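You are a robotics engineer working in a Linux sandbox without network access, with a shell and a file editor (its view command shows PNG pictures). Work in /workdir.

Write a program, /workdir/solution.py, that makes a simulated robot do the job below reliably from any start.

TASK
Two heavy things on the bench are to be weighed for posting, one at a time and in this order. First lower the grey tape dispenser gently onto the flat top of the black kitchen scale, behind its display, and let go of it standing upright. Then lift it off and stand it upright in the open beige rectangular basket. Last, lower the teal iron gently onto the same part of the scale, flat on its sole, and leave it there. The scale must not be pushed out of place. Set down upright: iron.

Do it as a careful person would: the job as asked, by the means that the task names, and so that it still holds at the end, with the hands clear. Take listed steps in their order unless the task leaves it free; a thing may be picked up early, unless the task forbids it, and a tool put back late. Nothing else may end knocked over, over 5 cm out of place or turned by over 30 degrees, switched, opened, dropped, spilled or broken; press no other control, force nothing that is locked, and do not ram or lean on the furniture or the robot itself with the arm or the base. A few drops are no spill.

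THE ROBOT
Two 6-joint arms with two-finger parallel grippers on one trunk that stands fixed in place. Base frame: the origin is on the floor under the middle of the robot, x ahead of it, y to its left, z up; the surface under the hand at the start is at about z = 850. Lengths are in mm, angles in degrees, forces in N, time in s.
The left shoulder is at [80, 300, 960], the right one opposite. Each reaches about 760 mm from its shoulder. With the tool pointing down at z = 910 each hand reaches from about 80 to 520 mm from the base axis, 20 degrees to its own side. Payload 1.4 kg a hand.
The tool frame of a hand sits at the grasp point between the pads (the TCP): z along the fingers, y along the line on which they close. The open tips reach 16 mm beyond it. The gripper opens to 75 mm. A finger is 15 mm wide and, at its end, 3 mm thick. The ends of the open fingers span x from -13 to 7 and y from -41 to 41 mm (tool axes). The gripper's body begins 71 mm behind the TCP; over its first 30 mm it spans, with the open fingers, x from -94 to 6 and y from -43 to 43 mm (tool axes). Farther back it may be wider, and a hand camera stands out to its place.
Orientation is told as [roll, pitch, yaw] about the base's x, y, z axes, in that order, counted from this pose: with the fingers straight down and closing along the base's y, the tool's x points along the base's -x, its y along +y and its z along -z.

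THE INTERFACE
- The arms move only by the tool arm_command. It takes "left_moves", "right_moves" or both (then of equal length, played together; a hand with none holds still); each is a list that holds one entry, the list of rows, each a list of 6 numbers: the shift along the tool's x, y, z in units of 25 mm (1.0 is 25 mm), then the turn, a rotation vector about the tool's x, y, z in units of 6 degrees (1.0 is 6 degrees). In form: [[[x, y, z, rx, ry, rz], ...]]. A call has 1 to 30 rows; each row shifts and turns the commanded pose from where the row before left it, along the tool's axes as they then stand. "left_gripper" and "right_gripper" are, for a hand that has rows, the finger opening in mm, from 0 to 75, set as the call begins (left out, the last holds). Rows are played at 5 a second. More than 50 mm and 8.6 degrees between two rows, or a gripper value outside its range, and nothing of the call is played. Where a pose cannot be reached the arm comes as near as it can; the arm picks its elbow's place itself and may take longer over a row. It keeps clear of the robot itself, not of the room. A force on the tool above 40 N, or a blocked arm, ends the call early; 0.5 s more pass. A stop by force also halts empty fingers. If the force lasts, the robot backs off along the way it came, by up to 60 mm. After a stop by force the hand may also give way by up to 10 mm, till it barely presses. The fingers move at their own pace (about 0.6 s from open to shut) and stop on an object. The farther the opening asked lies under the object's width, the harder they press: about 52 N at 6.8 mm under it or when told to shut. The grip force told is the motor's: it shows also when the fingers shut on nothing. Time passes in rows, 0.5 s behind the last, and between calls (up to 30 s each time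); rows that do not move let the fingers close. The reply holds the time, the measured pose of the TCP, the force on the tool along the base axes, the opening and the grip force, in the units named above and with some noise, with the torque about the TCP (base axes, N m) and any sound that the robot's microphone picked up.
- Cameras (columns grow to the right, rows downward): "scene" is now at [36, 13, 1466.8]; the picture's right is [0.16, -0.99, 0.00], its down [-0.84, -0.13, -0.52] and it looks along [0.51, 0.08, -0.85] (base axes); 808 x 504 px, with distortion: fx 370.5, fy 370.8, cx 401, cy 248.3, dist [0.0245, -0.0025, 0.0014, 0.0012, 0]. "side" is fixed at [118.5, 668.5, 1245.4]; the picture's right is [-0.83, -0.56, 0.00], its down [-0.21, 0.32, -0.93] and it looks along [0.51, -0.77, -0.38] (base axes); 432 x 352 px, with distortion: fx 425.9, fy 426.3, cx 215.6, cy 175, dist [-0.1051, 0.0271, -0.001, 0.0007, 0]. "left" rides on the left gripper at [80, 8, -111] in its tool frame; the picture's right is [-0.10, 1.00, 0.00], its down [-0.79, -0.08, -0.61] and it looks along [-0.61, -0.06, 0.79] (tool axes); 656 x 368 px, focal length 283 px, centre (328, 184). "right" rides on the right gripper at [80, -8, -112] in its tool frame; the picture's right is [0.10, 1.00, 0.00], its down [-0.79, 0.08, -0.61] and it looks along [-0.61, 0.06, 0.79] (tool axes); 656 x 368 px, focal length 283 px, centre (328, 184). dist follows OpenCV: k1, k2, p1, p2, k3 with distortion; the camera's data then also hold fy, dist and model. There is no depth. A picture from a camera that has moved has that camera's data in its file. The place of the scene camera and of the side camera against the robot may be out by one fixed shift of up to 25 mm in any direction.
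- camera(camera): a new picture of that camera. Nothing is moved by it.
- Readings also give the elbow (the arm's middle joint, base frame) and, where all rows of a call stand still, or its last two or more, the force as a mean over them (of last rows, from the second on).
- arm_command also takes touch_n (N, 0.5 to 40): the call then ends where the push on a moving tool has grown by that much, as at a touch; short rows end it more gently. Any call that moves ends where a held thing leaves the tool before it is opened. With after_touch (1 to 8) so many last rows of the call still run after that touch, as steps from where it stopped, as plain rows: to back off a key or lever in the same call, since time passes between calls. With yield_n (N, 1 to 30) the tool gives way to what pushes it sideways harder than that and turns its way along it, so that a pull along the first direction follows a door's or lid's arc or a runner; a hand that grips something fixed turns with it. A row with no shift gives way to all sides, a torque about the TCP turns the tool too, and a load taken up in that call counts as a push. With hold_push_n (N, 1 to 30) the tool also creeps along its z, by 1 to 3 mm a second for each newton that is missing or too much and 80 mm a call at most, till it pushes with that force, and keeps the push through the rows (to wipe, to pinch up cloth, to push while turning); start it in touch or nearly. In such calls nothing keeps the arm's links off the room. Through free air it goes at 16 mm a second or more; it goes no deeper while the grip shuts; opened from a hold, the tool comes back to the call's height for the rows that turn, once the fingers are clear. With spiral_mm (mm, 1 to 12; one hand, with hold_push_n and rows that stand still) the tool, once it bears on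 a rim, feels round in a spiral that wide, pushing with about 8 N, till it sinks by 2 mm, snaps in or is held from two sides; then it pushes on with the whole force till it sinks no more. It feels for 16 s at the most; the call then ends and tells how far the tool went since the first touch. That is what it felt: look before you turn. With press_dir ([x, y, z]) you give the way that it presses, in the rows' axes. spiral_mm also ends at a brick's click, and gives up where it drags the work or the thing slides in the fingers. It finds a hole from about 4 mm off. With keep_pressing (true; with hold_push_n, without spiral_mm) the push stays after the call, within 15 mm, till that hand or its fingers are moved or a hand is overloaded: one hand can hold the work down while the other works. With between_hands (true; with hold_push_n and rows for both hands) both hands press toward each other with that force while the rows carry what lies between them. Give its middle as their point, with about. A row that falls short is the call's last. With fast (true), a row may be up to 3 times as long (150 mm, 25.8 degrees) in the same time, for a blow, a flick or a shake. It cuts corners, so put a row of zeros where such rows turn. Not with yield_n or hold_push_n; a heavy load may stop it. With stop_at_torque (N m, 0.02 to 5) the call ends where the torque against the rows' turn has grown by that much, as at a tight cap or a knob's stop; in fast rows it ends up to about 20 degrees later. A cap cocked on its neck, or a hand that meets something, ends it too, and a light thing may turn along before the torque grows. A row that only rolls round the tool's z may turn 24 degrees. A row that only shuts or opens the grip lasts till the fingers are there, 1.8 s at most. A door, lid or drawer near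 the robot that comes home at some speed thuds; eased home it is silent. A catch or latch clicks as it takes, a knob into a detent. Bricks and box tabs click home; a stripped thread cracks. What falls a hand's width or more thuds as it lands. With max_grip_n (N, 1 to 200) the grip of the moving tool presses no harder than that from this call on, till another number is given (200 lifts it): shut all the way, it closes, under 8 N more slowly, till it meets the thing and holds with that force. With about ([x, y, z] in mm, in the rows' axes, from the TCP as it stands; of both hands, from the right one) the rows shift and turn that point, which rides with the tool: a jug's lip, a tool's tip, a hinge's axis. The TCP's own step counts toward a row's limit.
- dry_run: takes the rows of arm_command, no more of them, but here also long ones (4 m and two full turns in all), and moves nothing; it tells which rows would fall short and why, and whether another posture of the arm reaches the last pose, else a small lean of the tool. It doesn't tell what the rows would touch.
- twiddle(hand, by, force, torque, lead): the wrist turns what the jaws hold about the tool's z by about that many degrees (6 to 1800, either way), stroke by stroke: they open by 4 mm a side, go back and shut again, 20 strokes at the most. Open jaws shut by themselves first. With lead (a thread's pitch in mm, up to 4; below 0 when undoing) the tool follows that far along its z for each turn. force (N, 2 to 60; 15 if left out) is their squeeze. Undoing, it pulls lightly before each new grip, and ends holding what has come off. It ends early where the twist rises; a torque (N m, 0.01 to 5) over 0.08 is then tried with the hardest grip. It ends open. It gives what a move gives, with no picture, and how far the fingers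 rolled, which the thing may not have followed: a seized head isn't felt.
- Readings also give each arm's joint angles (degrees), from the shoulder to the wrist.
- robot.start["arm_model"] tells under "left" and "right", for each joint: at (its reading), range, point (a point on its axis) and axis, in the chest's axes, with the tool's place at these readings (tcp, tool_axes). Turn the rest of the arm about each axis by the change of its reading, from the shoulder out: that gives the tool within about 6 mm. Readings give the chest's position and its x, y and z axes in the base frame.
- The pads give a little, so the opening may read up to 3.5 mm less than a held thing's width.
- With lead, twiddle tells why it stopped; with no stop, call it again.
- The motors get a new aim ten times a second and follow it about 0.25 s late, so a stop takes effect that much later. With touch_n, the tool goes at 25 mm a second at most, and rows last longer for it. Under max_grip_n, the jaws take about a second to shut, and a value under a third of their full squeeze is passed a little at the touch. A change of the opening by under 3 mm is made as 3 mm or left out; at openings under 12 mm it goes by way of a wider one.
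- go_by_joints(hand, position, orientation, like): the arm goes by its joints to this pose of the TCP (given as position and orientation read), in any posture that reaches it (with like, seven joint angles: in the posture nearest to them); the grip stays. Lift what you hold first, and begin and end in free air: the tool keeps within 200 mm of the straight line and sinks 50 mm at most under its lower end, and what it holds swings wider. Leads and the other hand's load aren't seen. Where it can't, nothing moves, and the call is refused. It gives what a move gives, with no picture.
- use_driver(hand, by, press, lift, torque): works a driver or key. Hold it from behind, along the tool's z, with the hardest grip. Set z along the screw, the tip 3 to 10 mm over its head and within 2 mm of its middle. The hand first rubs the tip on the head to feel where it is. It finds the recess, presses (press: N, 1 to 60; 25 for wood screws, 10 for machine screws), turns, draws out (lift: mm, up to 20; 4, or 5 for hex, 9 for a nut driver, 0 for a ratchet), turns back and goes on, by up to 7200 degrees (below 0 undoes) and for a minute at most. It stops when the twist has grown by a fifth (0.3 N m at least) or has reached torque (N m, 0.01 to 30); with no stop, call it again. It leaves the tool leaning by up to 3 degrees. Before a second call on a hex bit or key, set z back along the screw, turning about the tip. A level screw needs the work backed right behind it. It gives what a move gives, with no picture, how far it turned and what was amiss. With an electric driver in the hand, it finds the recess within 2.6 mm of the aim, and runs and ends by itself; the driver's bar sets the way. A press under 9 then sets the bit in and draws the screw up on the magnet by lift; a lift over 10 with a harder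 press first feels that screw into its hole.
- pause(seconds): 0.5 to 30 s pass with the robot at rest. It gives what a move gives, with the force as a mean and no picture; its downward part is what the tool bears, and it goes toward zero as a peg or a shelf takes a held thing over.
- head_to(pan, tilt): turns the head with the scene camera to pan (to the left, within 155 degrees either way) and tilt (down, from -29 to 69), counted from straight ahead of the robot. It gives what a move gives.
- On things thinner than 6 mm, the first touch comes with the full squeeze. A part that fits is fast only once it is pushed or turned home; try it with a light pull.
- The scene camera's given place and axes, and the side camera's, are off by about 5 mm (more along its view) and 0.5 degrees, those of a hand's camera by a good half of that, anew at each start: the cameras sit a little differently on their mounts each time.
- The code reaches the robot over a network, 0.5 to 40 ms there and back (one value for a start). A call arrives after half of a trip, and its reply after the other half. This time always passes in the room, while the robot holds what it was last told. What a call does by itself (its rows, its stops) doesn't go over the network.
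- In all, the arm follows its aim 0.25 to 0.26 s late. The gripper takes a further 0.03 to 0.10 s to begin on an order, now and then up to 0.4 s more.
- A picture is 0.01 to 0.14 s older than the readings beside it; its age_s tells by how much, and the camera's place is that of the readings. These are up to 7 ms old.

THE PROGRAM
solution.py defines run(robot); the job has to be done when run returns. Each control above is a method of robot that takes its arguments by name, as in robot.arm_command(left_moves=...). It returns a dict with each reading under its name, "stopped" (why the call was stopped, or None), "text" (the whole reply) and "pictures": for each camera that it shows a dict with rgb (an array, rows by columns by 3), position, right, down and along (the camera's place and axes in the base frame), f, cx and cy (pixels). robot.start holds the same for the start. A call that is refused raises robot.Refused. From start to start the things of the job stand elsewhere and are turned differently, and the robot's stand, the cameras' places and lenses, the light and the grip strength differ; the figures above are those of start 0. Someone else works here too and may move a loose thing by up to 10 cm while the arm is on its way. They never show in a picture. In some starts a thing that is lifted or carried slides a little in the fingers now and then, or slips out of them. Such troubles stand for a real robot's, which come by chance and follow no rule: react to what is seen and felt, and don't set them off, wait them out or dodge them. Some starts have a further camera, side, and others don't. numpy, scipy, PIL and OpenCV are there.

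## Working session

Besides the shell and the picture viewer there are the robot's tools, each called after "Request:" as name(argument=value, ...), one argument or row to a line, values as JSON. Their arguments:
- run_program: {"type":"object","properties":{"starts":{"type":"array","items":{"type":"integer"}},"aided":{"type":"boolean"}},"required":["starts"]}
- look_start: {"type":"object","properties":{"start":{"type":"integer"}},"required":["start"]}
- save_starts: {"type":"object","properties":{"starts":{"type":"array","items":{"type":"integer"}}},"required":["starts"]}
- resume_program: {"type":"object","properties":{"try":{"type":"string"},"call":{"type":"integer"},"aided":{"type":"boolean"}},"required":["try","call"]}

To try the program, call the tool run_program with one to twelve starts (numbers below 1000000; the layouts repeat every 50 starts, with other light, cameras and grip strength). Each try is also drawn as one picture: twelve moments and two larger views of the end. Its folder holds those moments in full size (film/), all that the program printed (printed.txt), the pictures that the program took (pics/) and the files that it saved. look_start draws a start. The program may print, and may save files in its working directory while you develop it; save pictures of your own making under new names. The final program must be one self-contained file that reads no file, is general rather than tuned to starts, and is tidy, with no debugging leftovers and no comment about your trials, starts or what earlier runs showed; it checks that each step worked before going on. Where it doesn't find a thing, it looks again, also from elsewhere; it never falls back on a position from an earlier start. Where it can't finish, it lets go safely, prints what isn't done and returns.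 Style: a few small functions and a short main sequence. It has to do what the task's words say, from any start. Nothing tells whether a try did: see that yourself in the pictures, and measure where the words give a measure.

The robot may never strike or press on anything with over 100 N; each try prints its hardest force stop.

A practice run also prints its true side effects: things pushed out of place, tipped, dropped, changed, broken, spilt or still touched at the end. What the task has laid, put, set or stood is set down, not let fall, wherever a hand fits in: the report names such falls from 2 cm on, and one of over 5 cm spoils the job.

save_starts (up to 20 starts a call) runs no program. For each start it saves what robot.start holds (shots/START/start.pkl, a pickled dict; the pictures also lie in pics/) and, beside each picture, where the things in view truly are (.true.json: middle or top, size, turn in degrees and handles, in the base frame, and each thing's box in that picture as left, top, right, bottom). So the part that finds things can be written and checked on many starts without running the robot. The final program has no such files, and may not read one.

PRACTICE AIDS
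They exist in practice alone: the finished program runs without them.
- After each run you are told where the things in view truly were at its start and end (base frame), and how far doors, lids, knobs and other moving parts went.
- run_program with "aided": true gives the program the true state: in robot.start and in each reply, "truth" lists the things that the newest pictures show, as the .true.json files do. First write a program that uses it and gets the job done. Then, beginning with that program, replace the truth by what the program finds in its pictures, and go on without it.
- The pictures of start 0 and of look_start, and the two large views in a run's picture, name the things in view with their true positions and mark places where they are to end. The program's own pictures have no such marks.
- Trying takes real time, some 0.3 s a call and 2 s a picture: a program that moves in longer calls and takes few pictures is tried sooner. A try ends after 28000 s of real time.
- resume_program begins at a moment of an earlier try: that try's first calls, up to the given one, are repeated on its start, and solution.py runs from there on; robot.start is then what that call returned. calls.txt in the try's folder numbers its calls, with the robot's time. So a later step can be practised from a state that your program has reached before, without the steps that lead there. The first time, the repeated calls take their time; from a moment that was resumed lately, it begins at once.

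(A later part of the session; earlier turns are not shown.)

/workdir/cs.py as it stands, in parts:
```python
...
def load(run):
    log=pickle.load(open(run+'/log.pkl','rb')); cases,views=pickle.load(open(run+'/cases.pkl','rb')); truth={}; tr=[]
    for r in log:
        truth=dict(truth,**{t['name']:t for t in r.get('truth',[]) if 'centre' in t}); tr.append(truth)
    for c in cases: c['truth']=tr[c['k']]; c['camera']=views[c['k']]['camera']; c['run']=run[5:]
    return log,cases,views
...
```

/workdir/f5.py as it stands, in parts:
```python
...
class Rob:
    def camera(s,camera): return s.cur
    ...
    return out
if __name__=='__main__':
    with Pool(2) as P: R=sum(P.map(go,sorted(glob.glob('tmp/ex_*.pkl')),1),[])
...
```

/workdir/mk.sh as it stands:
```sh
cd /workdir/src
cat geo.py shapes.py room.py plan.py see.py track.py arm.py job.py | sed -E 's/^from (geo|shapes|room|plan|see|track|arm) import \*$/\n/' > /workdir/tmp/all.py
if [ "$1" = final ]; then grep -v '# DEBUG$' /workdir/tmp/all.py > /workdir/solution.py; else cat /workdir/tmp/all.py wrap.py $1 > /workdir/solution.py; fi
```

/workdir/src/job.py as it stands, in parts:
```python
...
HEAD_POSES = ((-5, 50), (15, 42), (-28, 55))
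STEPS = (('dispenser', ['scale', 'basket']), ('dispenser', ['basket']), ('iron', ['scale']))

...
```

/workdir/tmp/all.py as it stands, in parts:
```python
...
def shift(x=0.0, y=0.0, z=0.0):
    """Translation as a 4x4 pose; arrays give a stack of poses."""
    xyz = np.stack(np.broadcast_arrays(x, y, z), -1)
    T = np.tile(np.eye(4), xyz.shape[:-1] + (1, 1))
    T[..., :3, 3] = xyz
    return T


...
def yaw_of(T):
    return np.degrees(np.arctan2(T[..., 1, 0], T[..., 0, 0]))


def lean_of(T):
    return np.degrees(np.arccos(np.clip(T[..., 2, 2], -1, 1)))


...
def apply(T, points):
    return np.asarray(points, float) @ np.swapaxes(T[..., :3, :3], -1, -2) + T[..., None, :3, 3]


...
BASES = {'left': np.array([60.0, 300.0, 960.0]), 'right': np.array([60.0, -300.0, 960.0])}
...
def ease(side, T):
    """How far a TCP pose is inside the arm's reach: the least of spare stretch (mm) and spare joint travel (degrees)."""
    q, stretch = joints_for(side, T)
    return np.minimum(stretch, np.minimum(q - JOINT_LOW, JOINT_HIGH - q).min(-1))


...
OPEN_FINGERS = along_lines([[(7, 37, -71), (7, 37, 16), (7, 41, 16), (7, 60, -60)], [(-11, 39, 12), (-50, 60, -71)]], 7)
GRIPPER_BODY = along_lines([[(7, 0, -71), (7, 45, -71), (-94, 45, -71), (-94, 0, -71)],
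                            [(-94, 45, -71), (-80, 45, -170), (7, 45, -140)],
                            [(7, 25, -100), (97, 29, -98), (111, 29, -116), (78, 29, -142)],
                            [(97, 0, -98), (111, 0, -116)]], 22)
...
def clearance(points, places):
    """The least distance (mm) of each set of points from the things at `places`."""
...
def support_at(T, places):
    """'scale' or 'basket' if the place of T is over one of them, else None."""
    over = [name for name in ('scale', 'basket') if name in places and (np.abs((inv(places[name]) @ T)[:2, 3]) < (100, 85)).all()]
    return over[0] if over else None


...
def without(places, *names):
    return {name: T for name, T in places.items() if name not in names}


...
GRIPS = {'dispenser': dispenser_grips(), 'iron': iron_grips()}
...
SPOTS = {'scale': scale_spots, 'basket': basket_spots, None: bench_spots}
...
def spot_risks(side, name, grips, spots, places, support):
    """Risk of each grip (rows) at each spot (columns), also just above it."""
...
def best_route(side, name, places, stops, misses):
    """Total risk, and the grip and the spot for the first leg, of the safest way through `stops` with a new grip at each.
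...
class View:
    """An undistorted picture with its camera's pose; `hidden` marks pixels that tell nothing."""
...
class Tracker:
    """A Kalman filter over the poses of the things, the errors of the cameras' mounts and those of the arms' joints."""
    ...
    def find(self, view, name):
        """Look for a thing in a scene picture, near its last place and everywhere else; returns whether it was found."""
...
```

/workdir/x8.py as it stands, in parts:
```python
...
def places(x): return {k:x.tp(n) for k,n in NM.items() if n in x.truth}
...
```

View /workdir/tmp/m3.png

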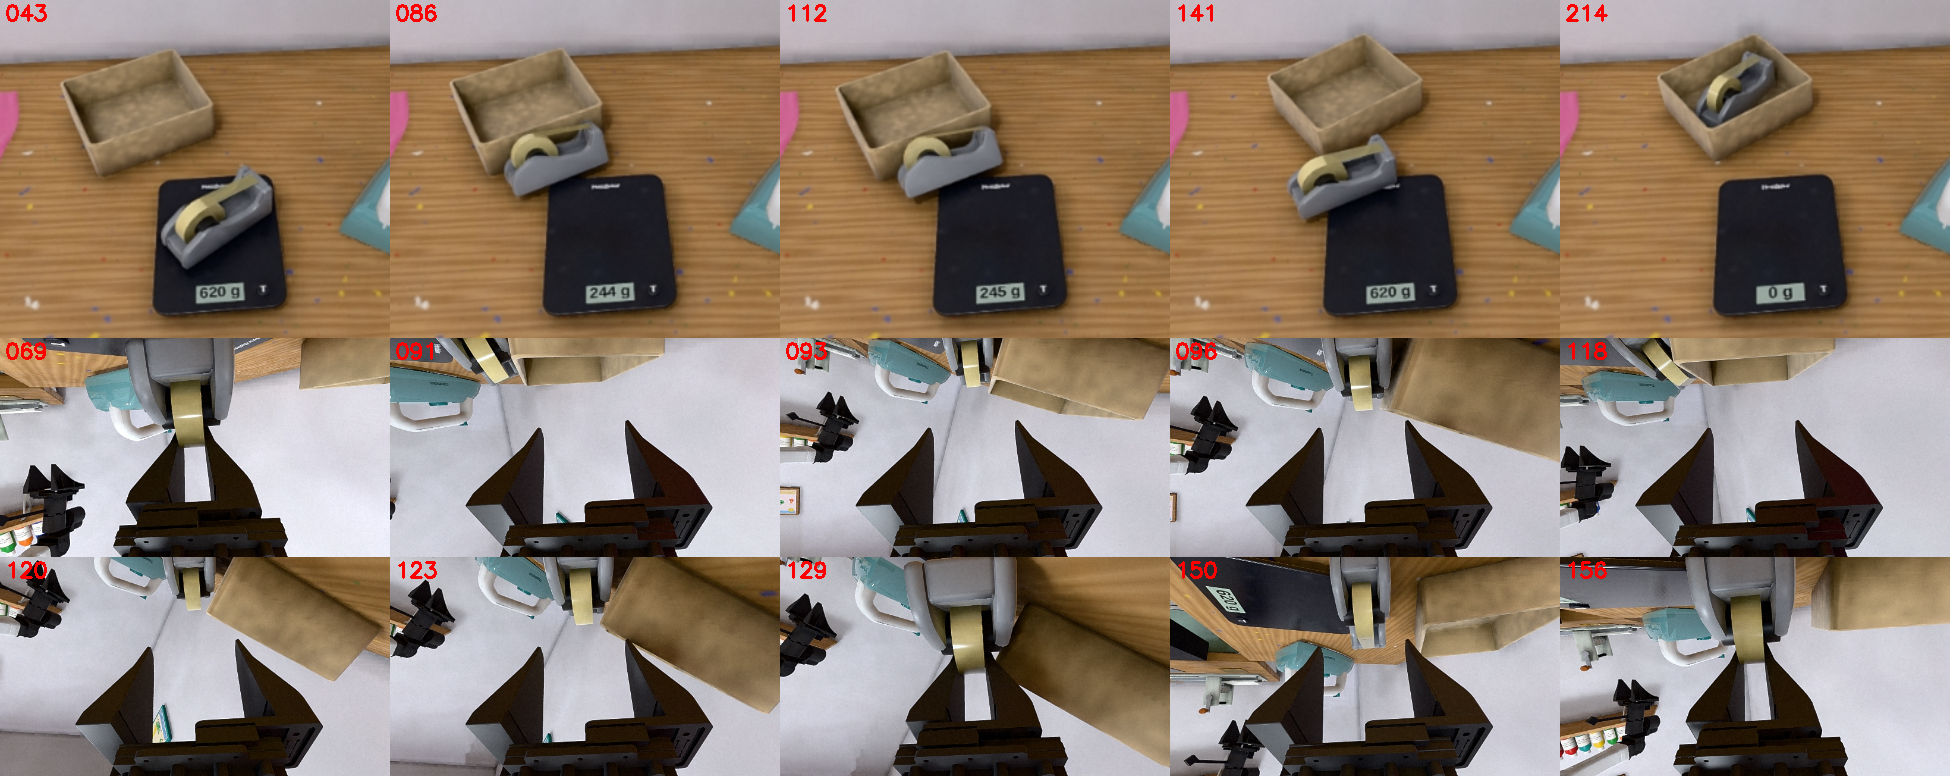

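```bash
cd /workdir && ls runs/065_start213808/film; cat > f6.py <<'E'
import sys,json; sys.path.insert(0,'src')
from job import *
np.set_printoptions(precision=1,suppress=True)
def pic(f):
    d=json.load(open(f+'.json')); d['rgb']=cv2.imread(f+'.png')[...,::-1]; return d
def state(run,ns):
    t=Tracker()
    for i,n in enumerate(ns):
        v=View(pic(f'{run}/pics/{n}_scene')); v.camera='scene'; v.robot_mask=v.hidden.copy()
        for name in ['scale','basket','iron','dispenser']: t.find(v,name)
    return t
if __name__=='__main__':
    t=state(sys.argv[1],sys.argv[2:]); places=t.places; n='dispenser'
    D=shift(*(np.array([460,0,850])-places['scale'][:3,3]))
    for k in places: places[k]=D@places[k]; print(k,places[k][:3,3],round(yaw_of(places[k])),round(lean_of(places[k])))
    import pickle; pickle.dump(places,open('tmp/pl.pkl','wb'))
    print('support',support_at(places[n],places))
    for sup in (['basket'],[None,'basket'],['scale','basket']):
        for side in BASES:
            r,g,sp=best_route(side,n,places,[(s,*SPOTS[s](n,places)) for s in sup],[])
            T=places[n]@g; oth=without(places,n)
            print(sup,side,round(r,2),g[:3,3],round(180-lean_of(g)),'body',clearance(apply(T,GRIPPER_BODY),oth).round(),'fingers',clearance(apply(T,OPEN_FINGERS),oth).round(),'ease',ease(side,T).round())
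    G,gr=GRIPS[n]
    for side in BASES: print(side,spot_risks(side,n,G,places[n][None],places,None)[:,0])
E
python f6.py runs/065_start213808 011 043 086
python - <<'E'
import cv2,glob,numpy as np
fs=sorted(glob.glob('/workdir/runs/065_start213808/film/*'))
ims=[cv2.resize(cv2.imread(f)[80:340,130:470],None,fx=1.9,fy=1.9) for f in fs[6:9]]
cv2.imwrite('/workdir/tmp/m4.png',np.hstack(ims))
E
```

```text
00_0s.png
01_19s.png
02_51s.png
03_83s.png
04_111s.png
05_140s.png
06_177s.png
07_212s.png
08_267s.png
09_341s.png
10_403s.png
11_444s.png
scale [460.   0. 850.] 0 0
basket [713. 122. 850.] 113 0
iron [ 543.2 -296.8  849.9] 146 0
dispenser [592.8  72.4 858.7] -67 23
support None
['basket'] left 19.24 [26.  0. 38.] 58 body -1.0 fingers -2.0 ease -1.0
['basket'] right 3153.64 [34.  0. 67.] 66 body 4.0 fingers 4.0 ease -216.0
[None, 'basket'] left 22.07 [26.  0. 38.] 58 body -1.0 fingers -2.0 ease -1.0
[None, 'basket'] right 2776.43 [22.  0. 32.] 53 body 4.0 fingers -2.0 ease -205.0
['scale', 'basket'] left 19.21 [26.  0. 38.] 58 body -1.0 fingers -2.0 ease -1.0
['scale', 'basket'] right 2757.68 [22.  0. 32.] 53 body 4.0 fingers -2.0 ease -205.0
left [2900.1 2683.5 2427.2 2133.1 1803.1 1438.2 1038.5  601.7  331.   121.6
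   17.3  264.3  680.  1080.6 1464.8 1829.6 2170.9 2484.4 2765.6 3021.9
 3242.6 3434.9 3555.5 3762.4]
right [2507.  2648.3 2782.6 2906.8 3018.8 3117.3 3201.8 3272.9 3309.7 3343.4
 3362.7 3177.5 3164.7 3135.6 3089.3 3025.8 2945.7 2850.9 2743.9 2698.7
 2676.7 2692.6 2708.3 2830.2]
```

View /workdir/tmp/m4.png

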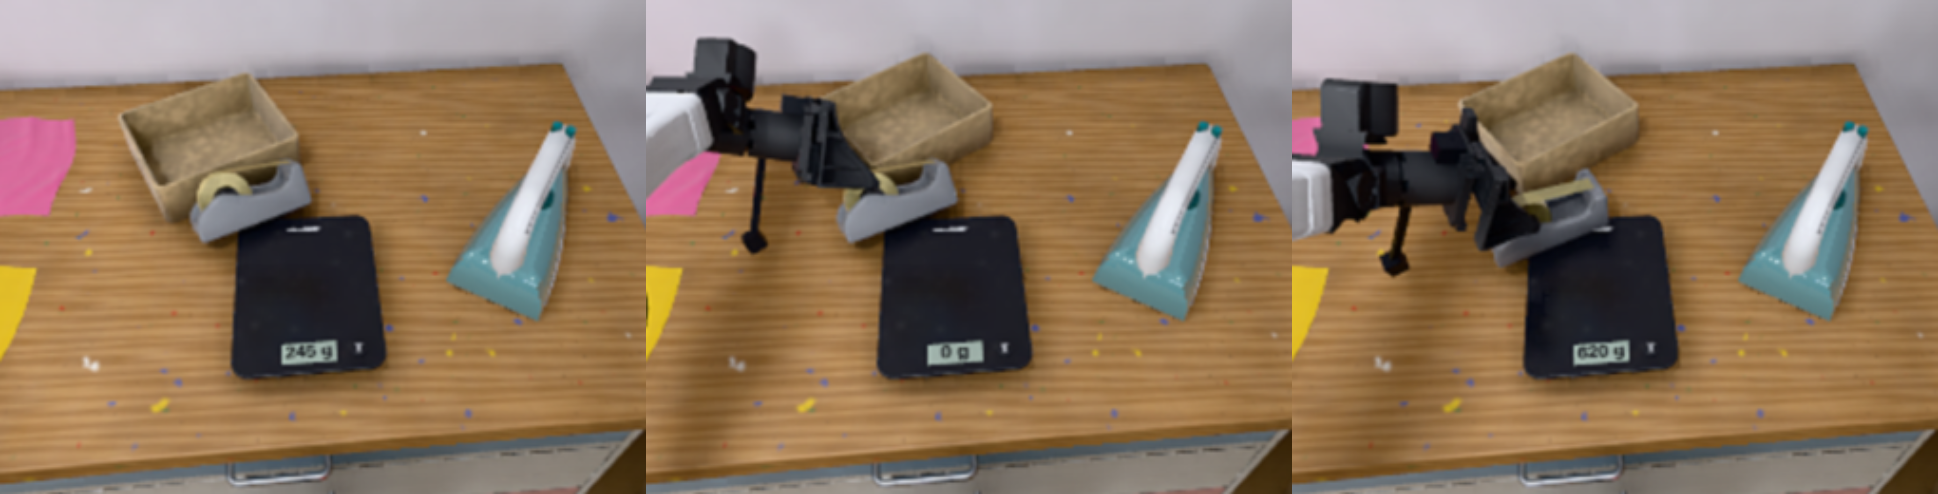

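```bash
cd /workdir && cat src/x11.py; cat src/x10.py; sed -n 1,22p src/plan.py; cat src/dev.py | head -40
```

```text
HEAD_POSES=()
def _run(robot):
    tracker = Tracker()
    arms = {side: Arm(robot, side, tracker) for side in BASES}
    head = Head(robot, tracker, arms)
    for arm in arms.values(): park(arm)
    for view in head.views():
        for name in ['scale', 'basket', 'iron', 'dispenser']:
            print(view.camera, name, tracker.find(view, name), tracker.reviewed)
        note('survey', tracker, pose=view.pose)

def _run(robot):
    r=robot.pause(seconds=.5)
    h='left' if r['left_width']<70 else 'right'; W=6.1 if h=='left' else 12.6
    def gbj(q):
        T=tool_at(h,q); angles = Rotation.from_matrix((T @ DOWN)[:3, :3]).as_euler('xyz', degrees=True)
        return robot.go_by_joints(hand=h, position=T[:3, 3].tolist(), orientation=angles.tolist(), like=list(r[h+'_joint angles']))
    def sag(q): return np.degrees(jacobian(h,q).T@np.r_[0,0,W,0,0,0]/STIFFNESS)
    m0=tool_reading(r,h); q0=joints_for(h,m0)[0]
    def trial(label,qs,rows=None):
        for q in qs: x=gbj(q)
        x=robot.pause(seconds=.5); m=tool_reading(x,h); qm=joints_for(h,m)[0]; A=tool_at(h,qs[-1]); J=jacobian(h,qm); C=J@np.diag(1/STIFFNESS)@J.T
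        R=[[0]*6]; aim=A
        if rows:
            R=[]
            for d in rows:
                step=inv(aim)@shift(z=d)@aim; R.append(np.r_[step[:3,3]/25,0,0,0].tolist()); aim=aim@step
        y=robot.robot.arm_command(**{h+'_moves':[R]})
        print(label,'lag',np.round(gap(A,m),1),'sag',np.linalg.norm(C[:3,2]*W).round(),'z',round(m[2,3]-m0[2,3],1),'dq',(qs[-1]-qm)[1:4],'Fz',x[h+'_ft_force'][2],'w',x[h+'_width'],'STOP' if y['stopped'] else ('after',np.round(gap(aim,tool_reading(y,h))[0],1).item()))
        if y['stopped']: gbj(qs[-1])
        return y['stopped']
    stops=0
    for s in np.arange(.6,1.5,.07):
        stops+=bool(trial(f'rest {s:.2f}',[q0+s*sag(q0)]))
        if stops==2: break
    fr=np.array([0,1,.5,.4,0,0])
    T=shift(z=110)@m0; q=joints_for(h,T)[0]; gbj(q+sag(q))
    if h=='left':
        q=joints_for(h,standing(60+660*np.cos(-.5),300+660*np.sin(-.5),1060,-28)@turn('y',-75)@DOWN)[0]
    a=q+sag(q)
    for s in (-1,-.5,0,.3,.6,1): trial(f'air {s}',[a-3*fr,a-s*fr] if s<0 else [a+2*fr,a-s*fr])
    for rows in ([1]*5,[3]*5,[8]*3,[3]*5+[0],[3]*5+[0,0],[3]*5+[0]*5): trial(f'mov {rows}',[a+2*fr,a-fr],rows)
from room import *
# ---------------------------------------------------------------- planning


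def dispenser_grips():
    """Tool poses in the dispenser's frame, and their risks: the shallower a grip, the less it forgives a slide."""
    cutter_side = [(2, 22, tilt, .02) for tilt in range(-30, 41, 10)] + [(8, 25, 47, .03), (16, 31, 53, .07), (26, 38, 58, .16)]
    roll_side = ([(10, 23, tilt, .02) for tilt in range(-30, 41, 10)]
                 + [(16, 27, 47, .03), (22, 32, 53, .07), (30, 38, 57, .14), (34, 43, 60, .26), (34, 67, 66, .5)])
    x, z, tilt, risk, flip = np.array([(*g, 0) for g in cutter_side] + [(*g, 180) for g in roll_side]).T
    return shift(x, 0, z) @ turn('z', flip) @ turn('y', -tilt) @ DOWN, risk


def iron_grips():
    """Tool poses round the handle, right over the iron's weight and a little past the handle's axis."""
    roll, pitch, flip = grid(np.arange(-49, 50, 7), np.arange(-48, 49, 8), [0, 180])
    G = shift(14, 0, 129) @ turn('x', roll) @ turn('y', pitch) @ turn('z', flip) @ DOWN @ shift(x=6, z=6)
    own = clearance(apply(G, HAND_POINTS), {'iron': np.eye(4)})
    return G, peril(own, 4) + .1 * (roll / 45) ** 2 + .05 * (pitch / 45) ** 2


def width_at(name, grip):
import sys,pickle,glob,json
from track import *
np.set_printoptions(precision=1,suppress=True,linewidth=220)
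NM={'scale':'kitchen scale','iron':'iron','dispenser':'tape dispenser','basket':'scrap basket'}
def rpose(r,h):
    T=shift(*r[h+'_position']); T[:3,:3]=Rotation.from_euler('xyz',r[h+'_orientation'],degrees=True).as_matrix(); return T@DOWN
def tpose(t): return standing(t['centre'][0],t['centre'][1],t['foot_top_z'][0],t['yaw']+(90 if t['name']=='kitchen scale' else 0))
def views(run,cam=None,first=False):
    log=pickle.load(open(run+'/log.pkl','rb')); out=[]; last=None; T={}
    for k,r in enumerate(log):
        if 't' in r: last=r
        T=dict(T,**{t['name']:t for t in r.get('truth',[]) if 'centre' in t})
        for t in r.get('truth',[]):
            if t['name']=='scrap basket' and 'top' in t and t['name'] not in T: T[t['name']]=dict(t,centre=t['top'],foot_top_z=[850],yaw=t.get('yaw',0))
        for c,p in r.get('pictures',{}).items():
            if (k==0 and not first) or (cam and c not in cam): continue
            v=View(p); v.name=c; v.read=last; v.truth=T; v.run=run; v.k=k
            if c in('left','right'): v.tool=rpose(last,c); v.hide(finger_parts(last[c+'_width']),v.tool,8)
            v.camera=c; v.robot_mask=v.hidden.copy()
            if c in BASES: v.joints=joints_for(c,v.tool)[0]
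            out.append(v)
    return out
def draw(v,parts,T,img=None,s=1,col=(255,0,0)):
    img=cv2.resize(v.rgb,None,fx=s,fy=s,interpolation=cv2.INTER_CUBIC) if img is None else img
    for p in v.pixels(outline(v,parts,T)[0]):
        u,w=((p+.5)*s-.5).round().astype(int); img[w:w+1+(s>1),u:u+1+(s>1)]=col
    return img
def save(ims,out,cols=2,scale=1.0,labels=None):
    sys.path.insert(0,'/workdir'); from mont import mont
    mont([np.ascontiguousarray(i[...,::-1]) for i in ims],out,cols,scale,labels)
```

```bash
cd /workdir && cat > src/x12.py <<'E'

STEPS = STEPS[1:]
E
sh mk.sh x12.py && python -m py_compile solution.py && sed -n 60,69p runs/065_start213808/calls.txt | tr '\n' ';'
```

```text
60 114.3 s go_by_joints;61 115.5 s go_by_joints;62 116.3 s go_by_joints;63 117.4 s arm_command;64 118.9 s arm_command;65 123.1 s arm_command;66 129.4 s arm_command;67 130.2 s go_by_joints;68 131.2 s head_to;69 131.2 s camera;
```

Request:
resume_program(
  try="runs/065_start213808",
  call=67,
  aided=true,
)

```text
start 213808: the program ran to its end; ended at 130 s after 0 calls; force stops 0; side effects: tape was dropped, not set down; tape dispenser was let fall 7 cm into its place; picture: runs/066_start213808/film.png
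truly, at the start (base frame, mm): tape dispenser middle [435.0, 243.0, 886.0], turned 132.0 degrees; kitchen scale pan top [478.0, 0.0, 868.0], turned -90.0 degrees; scrap basket top [710.0, 120.0, 856.0], turned 113.0 degrees; iron middle [542.0, -292.0, 926.0], turned 146.0 degrees; felt square middle [442.0, 438.0, 851.0], its own corners [[350.0, 548.0, 851.0], [331.0, 352.0, 851.0], [528.0, 332.0, 852.0], [548.0, 528.0, 851.0]], 100% lying open; iron heat dial middle [530.0, -284.0, 929.0], turned to 0.0 degrees (shut 0.0, open 270.0); kitchen scale tare button middle [374.0, -55.0, 869.0], slid to -0.0 (shut 0.0, open 2.0); kitchen scale middle [460.0, 0.0, 859.0], turned -90.0 degrees; tailors chalk drawer middle [536.0, 47.0, 688.0], slid to 0.0 (shut 0.0, open 382.0); linen square middle [715.0, 436.0, 851.0], its own corners [[606.0, 533.0, 852.0], [615.0, 338.0, 851.0], [812.0, 346.0, 853.0], [803.0, 540.0, 853.0]], 100% lying open; scrap basket middle [710.0, 120.0, 885.0], turned 113.0 degrees
truly, at the end (base frame, mm): tape dispenser middle [602.0, 77.0, 894.0], turned 114.0 degrees; kitchen scale pan top [478.0, 0.0, 868.0], turned -90.0 degrees; scrap basket top [712.0, 121.0, 856.0], turned 113.0 degrees; iron middle [542.0, -292.0, 926.0], turned 146.0 degrees; foil board middle [170.0, -650.0, 852.0], turned -180.0 degrees; felt square middle [442.0, 438.0, 851.0], its own corners [[350.0, 548.0, 851.0], [331.0, 352.0, 851.0], [528.0, 332.0, 852.0], [548.0, 528.0, 851.0]], 100% lying open; drum carder crank middle [546.0, 720.0, 996.0], turned to 0.0 degrees (shut 0.0, open 360.0); embossing mill bed middle [150.0, -850.0, 885.0], slid to 0.0 (shut 0.0, open 200.0); iron heat dial middle [530.0, -284.0, 929.0], turned to 0.0 degrees (shut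 0.0, open 270.0); embossing mill pattern roll middle [50.0, -850.0, 916.0], turned to 0.0 degrees (shut 0.0, open 360.0)
truly, parts that move: iron heat dial turns from 0 (shut) to 270 (open) degrees: 0 at the start, 0 to 0 on the way, 0 at the end; kitchen scale tare button slides from 0 (shut) to 2 (open) mm: -0 at the start, -0 to -0 on the way, -0 at the end; tailors chalk drawer slides from 0 (shut) to 382 (open) mm: 0 at the start, 0 to 0 on the way, 0 at the end; drum carder crank turns from 0 (shut) to 360 (open) degrees: 0 at the start, 0 to 0 on the way, 0 at the end; big beads drawer slides from 0 (shut) to 382 (open) mm: 0 at the start, 0 to 0 on the way, 0 at the end; drum carder drum turns from 0 (shut) to 360 (open) degrees: 0 at the start, 0 to 0 on the way, 0 at the end; embossing mill bed slides from 0 (shut) to 200 (open) mm: 0 at the start, 0 to 0 on the way, 0 at the end; embossing mill pattern roll turns from 0 (shut) to 360 (open) degrees: 0 at the start, 0 to 0 on the way, 0 at the end
```

```bash
cd /workdir && cat runs/066_start213808/out.txt | tail; cat runs/066_start213808/printed.txt; cat src/x9.py; cat src/xarm.py | head -30
```

```text
    try: _run(_spy)
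         ~~~~^^^^^^
  File "solution.py", line 1407, in run
    arms = {side: Arm(robot, side, tracker) for side in BASES}
                  ~~~^^^^^^^^^^^^^^^^^^^^^^
  File "solution.py", line 962, in __init__
    self.mount = inv(self.aim) @ View(robot.start['pictures'][side]).told
                                      ~~~~~~~~~~~~~~~~~~~~~~~^^^^^^
KeyError: 'left'
END 130.2

def _run(robot):
    tracker = Tracker()
    h='left'
    r=robot.pause(seconds=.5)
    class A(Arm):
        def __init__(s): s.robot, s.side, s.tracker = robot, h, tracker; s.read(r); s.load=NO_LOAD; s.grip=np.eye(4)
    arm=A(); arm.aim=np.array(A0); AS=np.array(AIMS)
    Q=lambda T: joints_for(h,T)[0]
    def attempt(label, aims):
        q0=arm.joints
        try:
            arm.command(aims); m=tool_at(h,arm.joints); J=jacobian(h,arm.joints); C=J@np.diag(1/STIFFNESS)@J.T; D=_true('dispenser'); t=_spy.truth['tape dispenser']
            print(label,'lag',np.round(gap(arm.aim,m),1),(arm.aim-m)[:3,3].round(),'sag',(C[:3,2]*6.1).round(),'dq',np.round(Q(arm.aim)-arm.joints,2)[1:4].tolist(),'moved',np.round(arm.joints-q0,2)[1:4].tolist(),'D',D[:3,3],t['tilt'])
        except Trouble as t:
            print(label,'STOP',str(t)[:45]); raise
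    rel=Q(AS[-1])-Q(AS[-2])
    attempt('carry',list(AS[:-1])+[tool_at(h,Q(AS[-2])+2*rel)])
    def show(label,r):
        arm.read(r); m=tool_at(h,arm.joints); J=jacobian(h,arm.joints); C=J@np.diag(1/STIFFNESS)@J.T; D=_true('dispenser')
        print(label,round(r['t']-show.t,1),'STOP' if r['stopped'] else 'ok','lag',np.round(gap(arm.aim,m),1),'sag',np.linalg.norm(C[:3,2]*6.1).round(),'dq',np.round(Q(arm.aim)-arm.joints,2)[1:4].tolist(),'D',D[:3,3],r['left_width']); show.t=r['t']
        return r['stopped']
    show.t=_spy.t
    def gbj(T):
        arm.aim=T; angles = Rotation.from_matrix((T @ DOWN)[:3, :3]).as_euler('xyz', degrees=True)
        return robot.go_by_joints(hand=h, position=T[:3, 3].tolist(), orientation=angles.tolist(), like=arm.posture)
    def rows(T,n,**o):
        R=[]; o0=arm.aim
        for i in range(1,n+1):
            step=inv(arm.aim)@blend(o0,T,i/n); R.append(np.r_[step[:3, 3] / 25, np.degrees(rotvec(step)) / 6].tolist()); arm.aim=arm.aim@step
        return robot.arm_command(left_moves=[R],**o)
    q=Q(AS[-2]); up=lambda d: tool_at(h,q-np.array([0,d,0,0,0,0]))
    for d in (0,2,6): show(f'gbj up{d}',gbj(up(d)))
    show('pause',robot.pause(seconds=1))
    for o in ({'touch_n':40},{'fast':True},{'left_gripper':0},{'stop_at_torque':5},{'max_grip_n':200},{'yield_n':30},{}):
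        try: show('gbj',gbj(up(4))); show('gbj',gbj(up(6)))
        except robot.Refused as e: print('refused',e)
        show(str(o),rows(up(7),4,**o))
A0=[[-0.0674267645378282, 0.8737657581436216, 0.48165032058502594, 474.7508091209349], [0.23458179627348902, 0.4830996513401504, -0.8435556340468156, -143.44218805328882], [-0.9697551300617394, 0.05610817026710388, -0.2375433875068177, 1032.2242743018924], [0.0, 0.0, 0.0, 1.0]]
AIMS=[[[-0.06081710193273688, 0.8717122787853928, 0.48622935239172543, 473.545879704235], [0.22444106680838388, 0.48659939211970915, -0.844302812454537, -143.5706374093227], [-0.9725880359342365, 0.05778178435720413, -0.22524159863151375, 1042.0825949898096], [0.0, 0.0, 0.0, 1.0]], [[-0.05807842010104931, 0.8711753179857267, 0.4875248326506355, 473.0680419860896], [0.22540769388386978, 0.4871815957062049, -0.8437093482610636, -143.40045369625378], [-0.9725318856760018, 0.06089054226741039, -0.22466435677663482, 1042.7981376624068], [0.0, 0.0, 0.0, 1.0]], [[-0.05072235866070257, 0.8707311919803598, 0.48913641619118176, 471.99081228817397], [0.2273071540803514, 0.4869777999234738, -0.8433173068813314, -142.7040287945642], [-0.9725012596576852, 0.06840916381706687, -0.2226240918455667, 1044.8571922254882], [0.0, 0.0, 0.0, 1.0]], [[-0.06748469726940536, 0.8653029177636017, 0.49668569150344, 481.7118991563317], [0.2397922605606716, 0.4972954749064471, -0.8337846738893511, -138.03946676733673], [-0.968475857938471, 0.06283367844845719, -0.2410527772977865, 1033.3434572720935], [0.0, 0.0, 0.0, 1.0]], [[-0.08049053551694287, 0.860917236197465, 0.5023373230313571, 491.1243310759734], [0.2472316839582666, 0.505467542744623, -0.8266674408000292, -134.1744584903451], [-0.9656074606895668, 0.05765479728371484, -0.25353137125574476, 1025.43223217125], [0.0, 0.0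, 0.0, 1.0]], [[-0.08489320723034767, 0.8522826637920443, 0.5161466888062719, 503.62550358904394], [0.24520412384360815, 0.5199558368330455, -0.8182425467997453, -127.65216160115021], [-0.9657474209213462, 0.05709806251336282, -0.253123942449122, 1025.7938359887114], [0.0, 0.0, 0.0, 1.0]], [[-0.09088284457568627, 0.8381894344922123, 0.5377534569553719, 520.2988677896277], [0.24292888623888415, 0.5423352267948544, -0.8042748647123734, -118.83637457670196], [-0.9657773370671757, 0.05754106084349217, -0.25290939390311035, 1026.2493365650696], [0.0, 0.0, 0.0, 1.0]], [[-0.09806276913697305, 0.8204707173358519, 0.5632153187756681, 540.288979374449], [0.23980344071379112, 0.5687482244341332, -0.7867780926187801, -108.26481677209892], [-0.9658560985628316, 0.05790733284661613, -0.2525247268517981, 1026.8703034371001], [0.0, 0.0, 0.0, 1.0]], [[-0.10456351153289475, 0.8033451570232863, 0.5862619130927212, 558.223105641127], [0.23646173615763935, 0.5926707994082319, -0.7699527068996639, -98.1788873257059], [-0.9659980949200797, 0.05811955106531707, -0.25193213053269103, 1035.648972004036], [0.0, 0.0, 0.0, 1.0]], [[-0.10933217208307952, 0.7909363393532176, 0.602051644992457, 568.6735726322521], [0.23370092108885734, 0.6091582024374178, -0.7578325434325389, -90.74454384200953], [-0.9661419955833686, 0.057844545929074426, -0.2514431404442039, 1060.2689501318782], [0.0, 0.0, 0.0, 1.0]], [[-0.11973780241595655, 0.7655208502448441, 0.6321714059596532, 589.990197581339], [0.22778529443510603, 0.640949236488294, -0.7330060953936076, -78.53577416940605], [-0.966321229359941, 0.056230810820042595, -0.25112024530652877, 1069.0297597435624], [0.0, 0.0, 0.0, 1.0]], [[-0.13377240871380358, 0.734445375348674, 0.6653532394870023, 615.6816706830944], [0.21770875407320875, 0.6767657658324265, -0.7032716378449636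, -64.62836892332305], [-0.9668028966996305, 0.05077488381266568, -0.2504277742324364, 1069.9871745903686], [0.0, 0.0, 0.0, 1.0]], [[-0.14223224752552752, 0.7070372974471204, 0.692725232529107, 639.8083356577243], [0.21063457974920038, 0.705430807058646, -0.6767573052922757, -51.660087794224495], [-0.9671623760143448, 0.049655175674395285, -0.24926151317648335, 1071.018637602709], [0.0, 0.0, 0.0, 1.0]], [[-0.14967130666835093, 0.6808814224796673, 0.7169372277140093, 661.7584310750933], [0.20377180024094302, 0.7307805612616163, -0.6514881616028949, -39.69961708128477], [-0.9675099758590356, 0.048582505124967194, -0.24812131470115367, 1071.9384730269926], [0.0, 0.0, 0.0, 1.0]], [[-0.1386630275156157, 0.6567844482369142, 0.7412197739903676, 680.6531586487348], [0.18410643527547932, 0.75249886993524, -0.6323371499732875, -29.066069042114194], [-0.9730762484463165, 0.04878154671917074, -0.2252620150165715, 1074.565386448751], [0.0, 0.0, 0.0, 1.0]], [[-0.09579770485757459, 0.6458587528998383, 0.7574227822337287, 691.9405724411946], [0.14821700490045, 0.7616950122966517, -0.630755442069857, -23.051554958963266], [-0.9843040786273107, 0.051838012549331576, -0.16869588392303578, 1075.8140325341365], [0.0, 0.0, 0.0, 1.0]], [[-0.025099880089132432, 0.639818731282364, 0.7681158682905419, 691.1873716242904], [0.10350252132646766, 0.7658918621280018, -0.6345840240702277, -17.037858340386748], [-0.9943124378677829, 0.06357394612829789, -0.08544664578028195, 1102.3605866909188], [0.0, 0.0, 0.0, 1.0]], [[0.002221409740779002, 0.6338302116662959, 0.7734690220802757, 693.9382843327801], [0.08201983153856796, 0.7707493758688231, -0.6318371204924589, -13.483494974997406], [-0.996628221842602, 0.06484336802537251, -0.050274497013670434, 1103.6492108076097], [0.0, 0.0, 0.0, 1.0]], [[0.019719855994264034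, 0.6299751465790339, 0.7763648897086254, 695.6563027092297], [0.06833964799996599, 0.7738504591269271, -0.6296706753695, -11.186940380160443], [-0.9974672023634684, 0.0654735183243171, -0.027792060150860307, 1104.4192783152464], [0.0, 0.0, 0.0, 1.0]], [[0.029073967122520535, 0.6279085799047618, 0.7777438651109629, 696.5619326720474], [0.06105035340863436, 0.7755047419202158, -0.6283830436986168, -9.952981589993051], [-0.9977111599979414, 0.06575112577926422, -0.015787041341552534, 1104.8136853744238], [0.0, 0.0, 0.0, 1.0]], [[0.03261357914613137, 0.6271255928311781, 0.7782350835521475, 696.9024221443775], [0.05829621812491774, 0.7761300688870257, -0.6278723334578056, -9.484911375270363], [-0.9977664583496526, 0.06584532622411161, -0.011246670922065516, 1104.9598253532154], [0.0, 0.0, 0.0, 1.0]], [[0.033126255472200744, 0.6270121410692812, 0.7783048414021989, 696.9516405296047], [0.0578974955829568, 0.7762206105624453, -0.6277972951066955, -9.417064463432247], [-0.997772785359277, 0.06585847469973842, -0.010589150419740003, 1104.980851366502], [0.0, 0.0, 0.0, 1.0]], [[0.03312625547220074, 0.6270121410692809, 0.7783048414021991, 696.9516405296047], [0.05789749558295681, 0.7762206105624455, -0.6277972951066952, -9.417064463432247], [-0.997772785359277, 0.06585847469973842, -0.010589150419739995, 1104.980851366502], [0.0, 0.0, 0.0, 1.0]], [[0.02274320072471383, 0.6261211686629892, 0.7793940139447337, 698.7485580127977], [0.06660666552824786, 0.7769145574615023, -0.626072937054145, -11.256787763433625], [-0.9975200744486306, 0.06615173887726868, -0.024034319534992472, 1096.2669697672352], [0.0, 0.0, 0.0, 1.0]]]
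from see import *
import sys,pickle
np.set_printoptions(precision=1,suppress=True,linewidth=220)
STIFF=np.array([80,80,80,10,10,10.])
def tpose(t): return standing(t['centre'][0],t['centre'][1],t['foot_top_z'][0],t['yaw']+(90 if t['name']=='kitchen scale' else 0))
class X:
    def __init__(s,robot):
        sys.stdout=open('out.txt','w',buffering=1)
        s.robot=robot; s.log=[]; s.truth={}; s.aim={}; s.note(robot.start); s.watch='tape dispenser'
        s.aim={h:s.pose(h) for h in BASES}; s.load={h:(0,np.zeros(3)) for h in BASES}; s.trim={h:np.zeros(6) for h in BASES}; s.goal=dict(s.aim)
    def note(s,r):
        s.log.append(r)
        if 't' in r: s.r=r; r['aim']=dict(s.aim)
        s.truth.update({t['name']:t for t in r.get('truth',[]) if 'centre' in t}); return r
    def tp(s,n): return tpose(s.truth[n])
    def pose(s,h):
        T=shift(*s.r[h+'_position']); T[:3,:3]=Rotation.from_euler('xyz',s.r[h+'_orientation'],degrees=True).as_matrix(); return T@DOWN
    def say(s,h,lab):
        r=s.r; t=s.truth[s.watch]; P=s.pose(h); G=s.goal[h]
        print(f"{lab:7s}{r['t']:5.1f}",'err',P[:3,3]-G[:3,3],'w',r[h+'_width'],r[h+'_gripper_force'],'|',[int(a) for a in t['centre']],int(t['yaw']),t['tilt'],int(t['foot_top_z'][0]),r['stopped'] or '',[(k,v) for k,v in r.items() if 'reach' in k or 'sound' in k or 'hear' in k] or '')
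    def aim_for(s,h,T,share=1):
        q,_=joints_for(h,T); w,c=s.load[h]; F=np.array([0,0,w*share])
        tau=jacobian(h,q).T@np.r_[F,np.cross(T[:3,:3]@c/1000,F)]
        q=q+np.degrees(tau/STIFF)+s.trim[h]; q[2]=max(q[2],ELBOW_BEND+6)
        return link_frames(h,q)[-1]
    def play(s,h,aims,rest=0,lab='',**kw):
        if 'grip' in kw: kw[h+'_gripper']=kw.pop('grip')
        aims=list(aims); aims+=[(aims or [s.aim[h]])[-1]]*rest
        while aims:
            rows=[]
```

```bash
cd /workdir && cat > src/x12.py <<'E'

STEPS = STEPS[1:2]
_run0 = _run
def _run(robot):
    r = robot.pause(seconds=.5)
    r['pictures'] = {side: robot.robot.camera(camera=side)['pictures'][side] for side in BASES}
    robot.start = robot.log[0] = r
    _run0(robot)
E
sh mk.sh x12.py && python -m py_compile solution.py
```

```text
(no output)
```

Request:
resume_program(
  try="runs/065_start213808",
  call=67,
  aided=true,
)

```text
start 213808: the program ran to its end; ended at 435 s after 194 calls; force stops 0; side effects: scrap basket was pushed out of place; picture: runs/067_start213808/film.png
truly, at the start (base frame, mm): tape dispenser middle [435.0, 243.0, 886.0], turned 132.0 degrees; kitchen scale pan top [478.0, 0.0, 868.0], turned -90.0 degrees; scrap basket top [710.0, 120.0, 856.0], turned 113.0 degrees; iron middle [542.0, -292.0, 926.0], turned 146.0 degrees; felt square middle [442.0, 438.0, 851.0], its own corners [[350.0, 548.0, 851.0], [331.0, 352.0, 851.0], [528.0, 332.0, 852.0], [548.0, 528.0, 851.0]], 100% lying open; iron heat dial middle [530.0, -284.0, 929.0], turned to 0.0 degrees (shut 0.0, open 270.0); kitchen scale tare button middle [374.0, -55.0, 869.0], slid to -0.0 (shut 0.0, open 2.0); kitchen scale middle [460.0, 0.0, 859.0], turned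 -90.0 degrees; tailors chalk drawer middle [536.0, 47.0, 688.0], slid to 0.0 (shut 0.0, open 382.0); linen square middle [715.0, 436.0, 851.0], its own corners [[606.0, 533.0, 852.0], [615.0, 338.0, 851.0], [812.0, 346.0, 853.0], [803.0, 540.0, 853.0]], 100% lying open; scrap basket middle [710.0, 120.0, 885.0], turned 113.0 degrees
truly, at the end (base frame, mm): tape dispenser middle [754.0, 82.0, 892.0], turned 142.0 degrees; kitchen scale pan top [477.0, 0.0, 868.0], turned -90.0 degrees; scrap basket top [747.0, 66.0, 856.0], turned 127.0 degrees; iron middle [542.0, -292.0, 926.0], turned 146.0 degrees; foil board middle [170.0, -650.0, 852.0], turned -180.0 degrees; embossing mill crank middle [50.0, -733.0, 1001.0], turned to 0.0 degrees (shut 0.0, open 1080.0); felt square middle [442.0, 438.0, 851.0], its own corners [[350.0, 548.0, 851.0], [331.0, 352.0, 851.0], [528.0, 332.0, 852.0], [548.0, 528.0, 851.0]], 100% lying open; drum carder crank middle [546.0, 720.0, 996.0], turned to 0.0 degrees (shut 0.0, open 360.0); embossing mill bed middle [150.0, -850.0, 885.0], slid to 0.0 (shut 0.0, open 200.0); iron heat dial middle [530.0, -284.0, 929.0], turned to 0.0 degrees (shut 0.0, open 270.0); embossing mill pattern roll middle [50.0, -850.0, 916.0], turned to 0.0 degrees (shut 0.0, open 360.0)
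truly, parts that move: iron heat dial turns from 0 (shut) to 270 (open) degrees: 0 at the start, 0 to 0 on the way, 0 at the end; kitchen scale tare button slides from 0 (shut) to 2 (open) mm: -0 at the start, -0 to -0 on the way, -0 at the end; tailors chalk drawer slides from 0 (shut) to 382 (open) mm: 0 at the start, 0 to 0 on the way, 0 at the end; embossing mill crank turns from 0 (shut) to 1080 (open) degrees: 0 at the start, 0 to 0 on the way, 0 at the end; drum carder crank turns from 0 (shut) to 360 (open) degrees: 0 at the start, 0 to 0 on the way, 0 at the end; embossing mill bed slides from 0 (shut) to 200 (open) mm: 0 at the start, 0 to 0 on the way, 0 at the end; embossing mill pattern roll turns from 0 (shut) to 360 (open) degrees: 0 at the start, 0 to 0 on the way, 0 at the end; drum carder drum turns from 0 (shut) to 360 (open) degrees: 0 at the start, 0 to 0 on the way, 0 at the end
```

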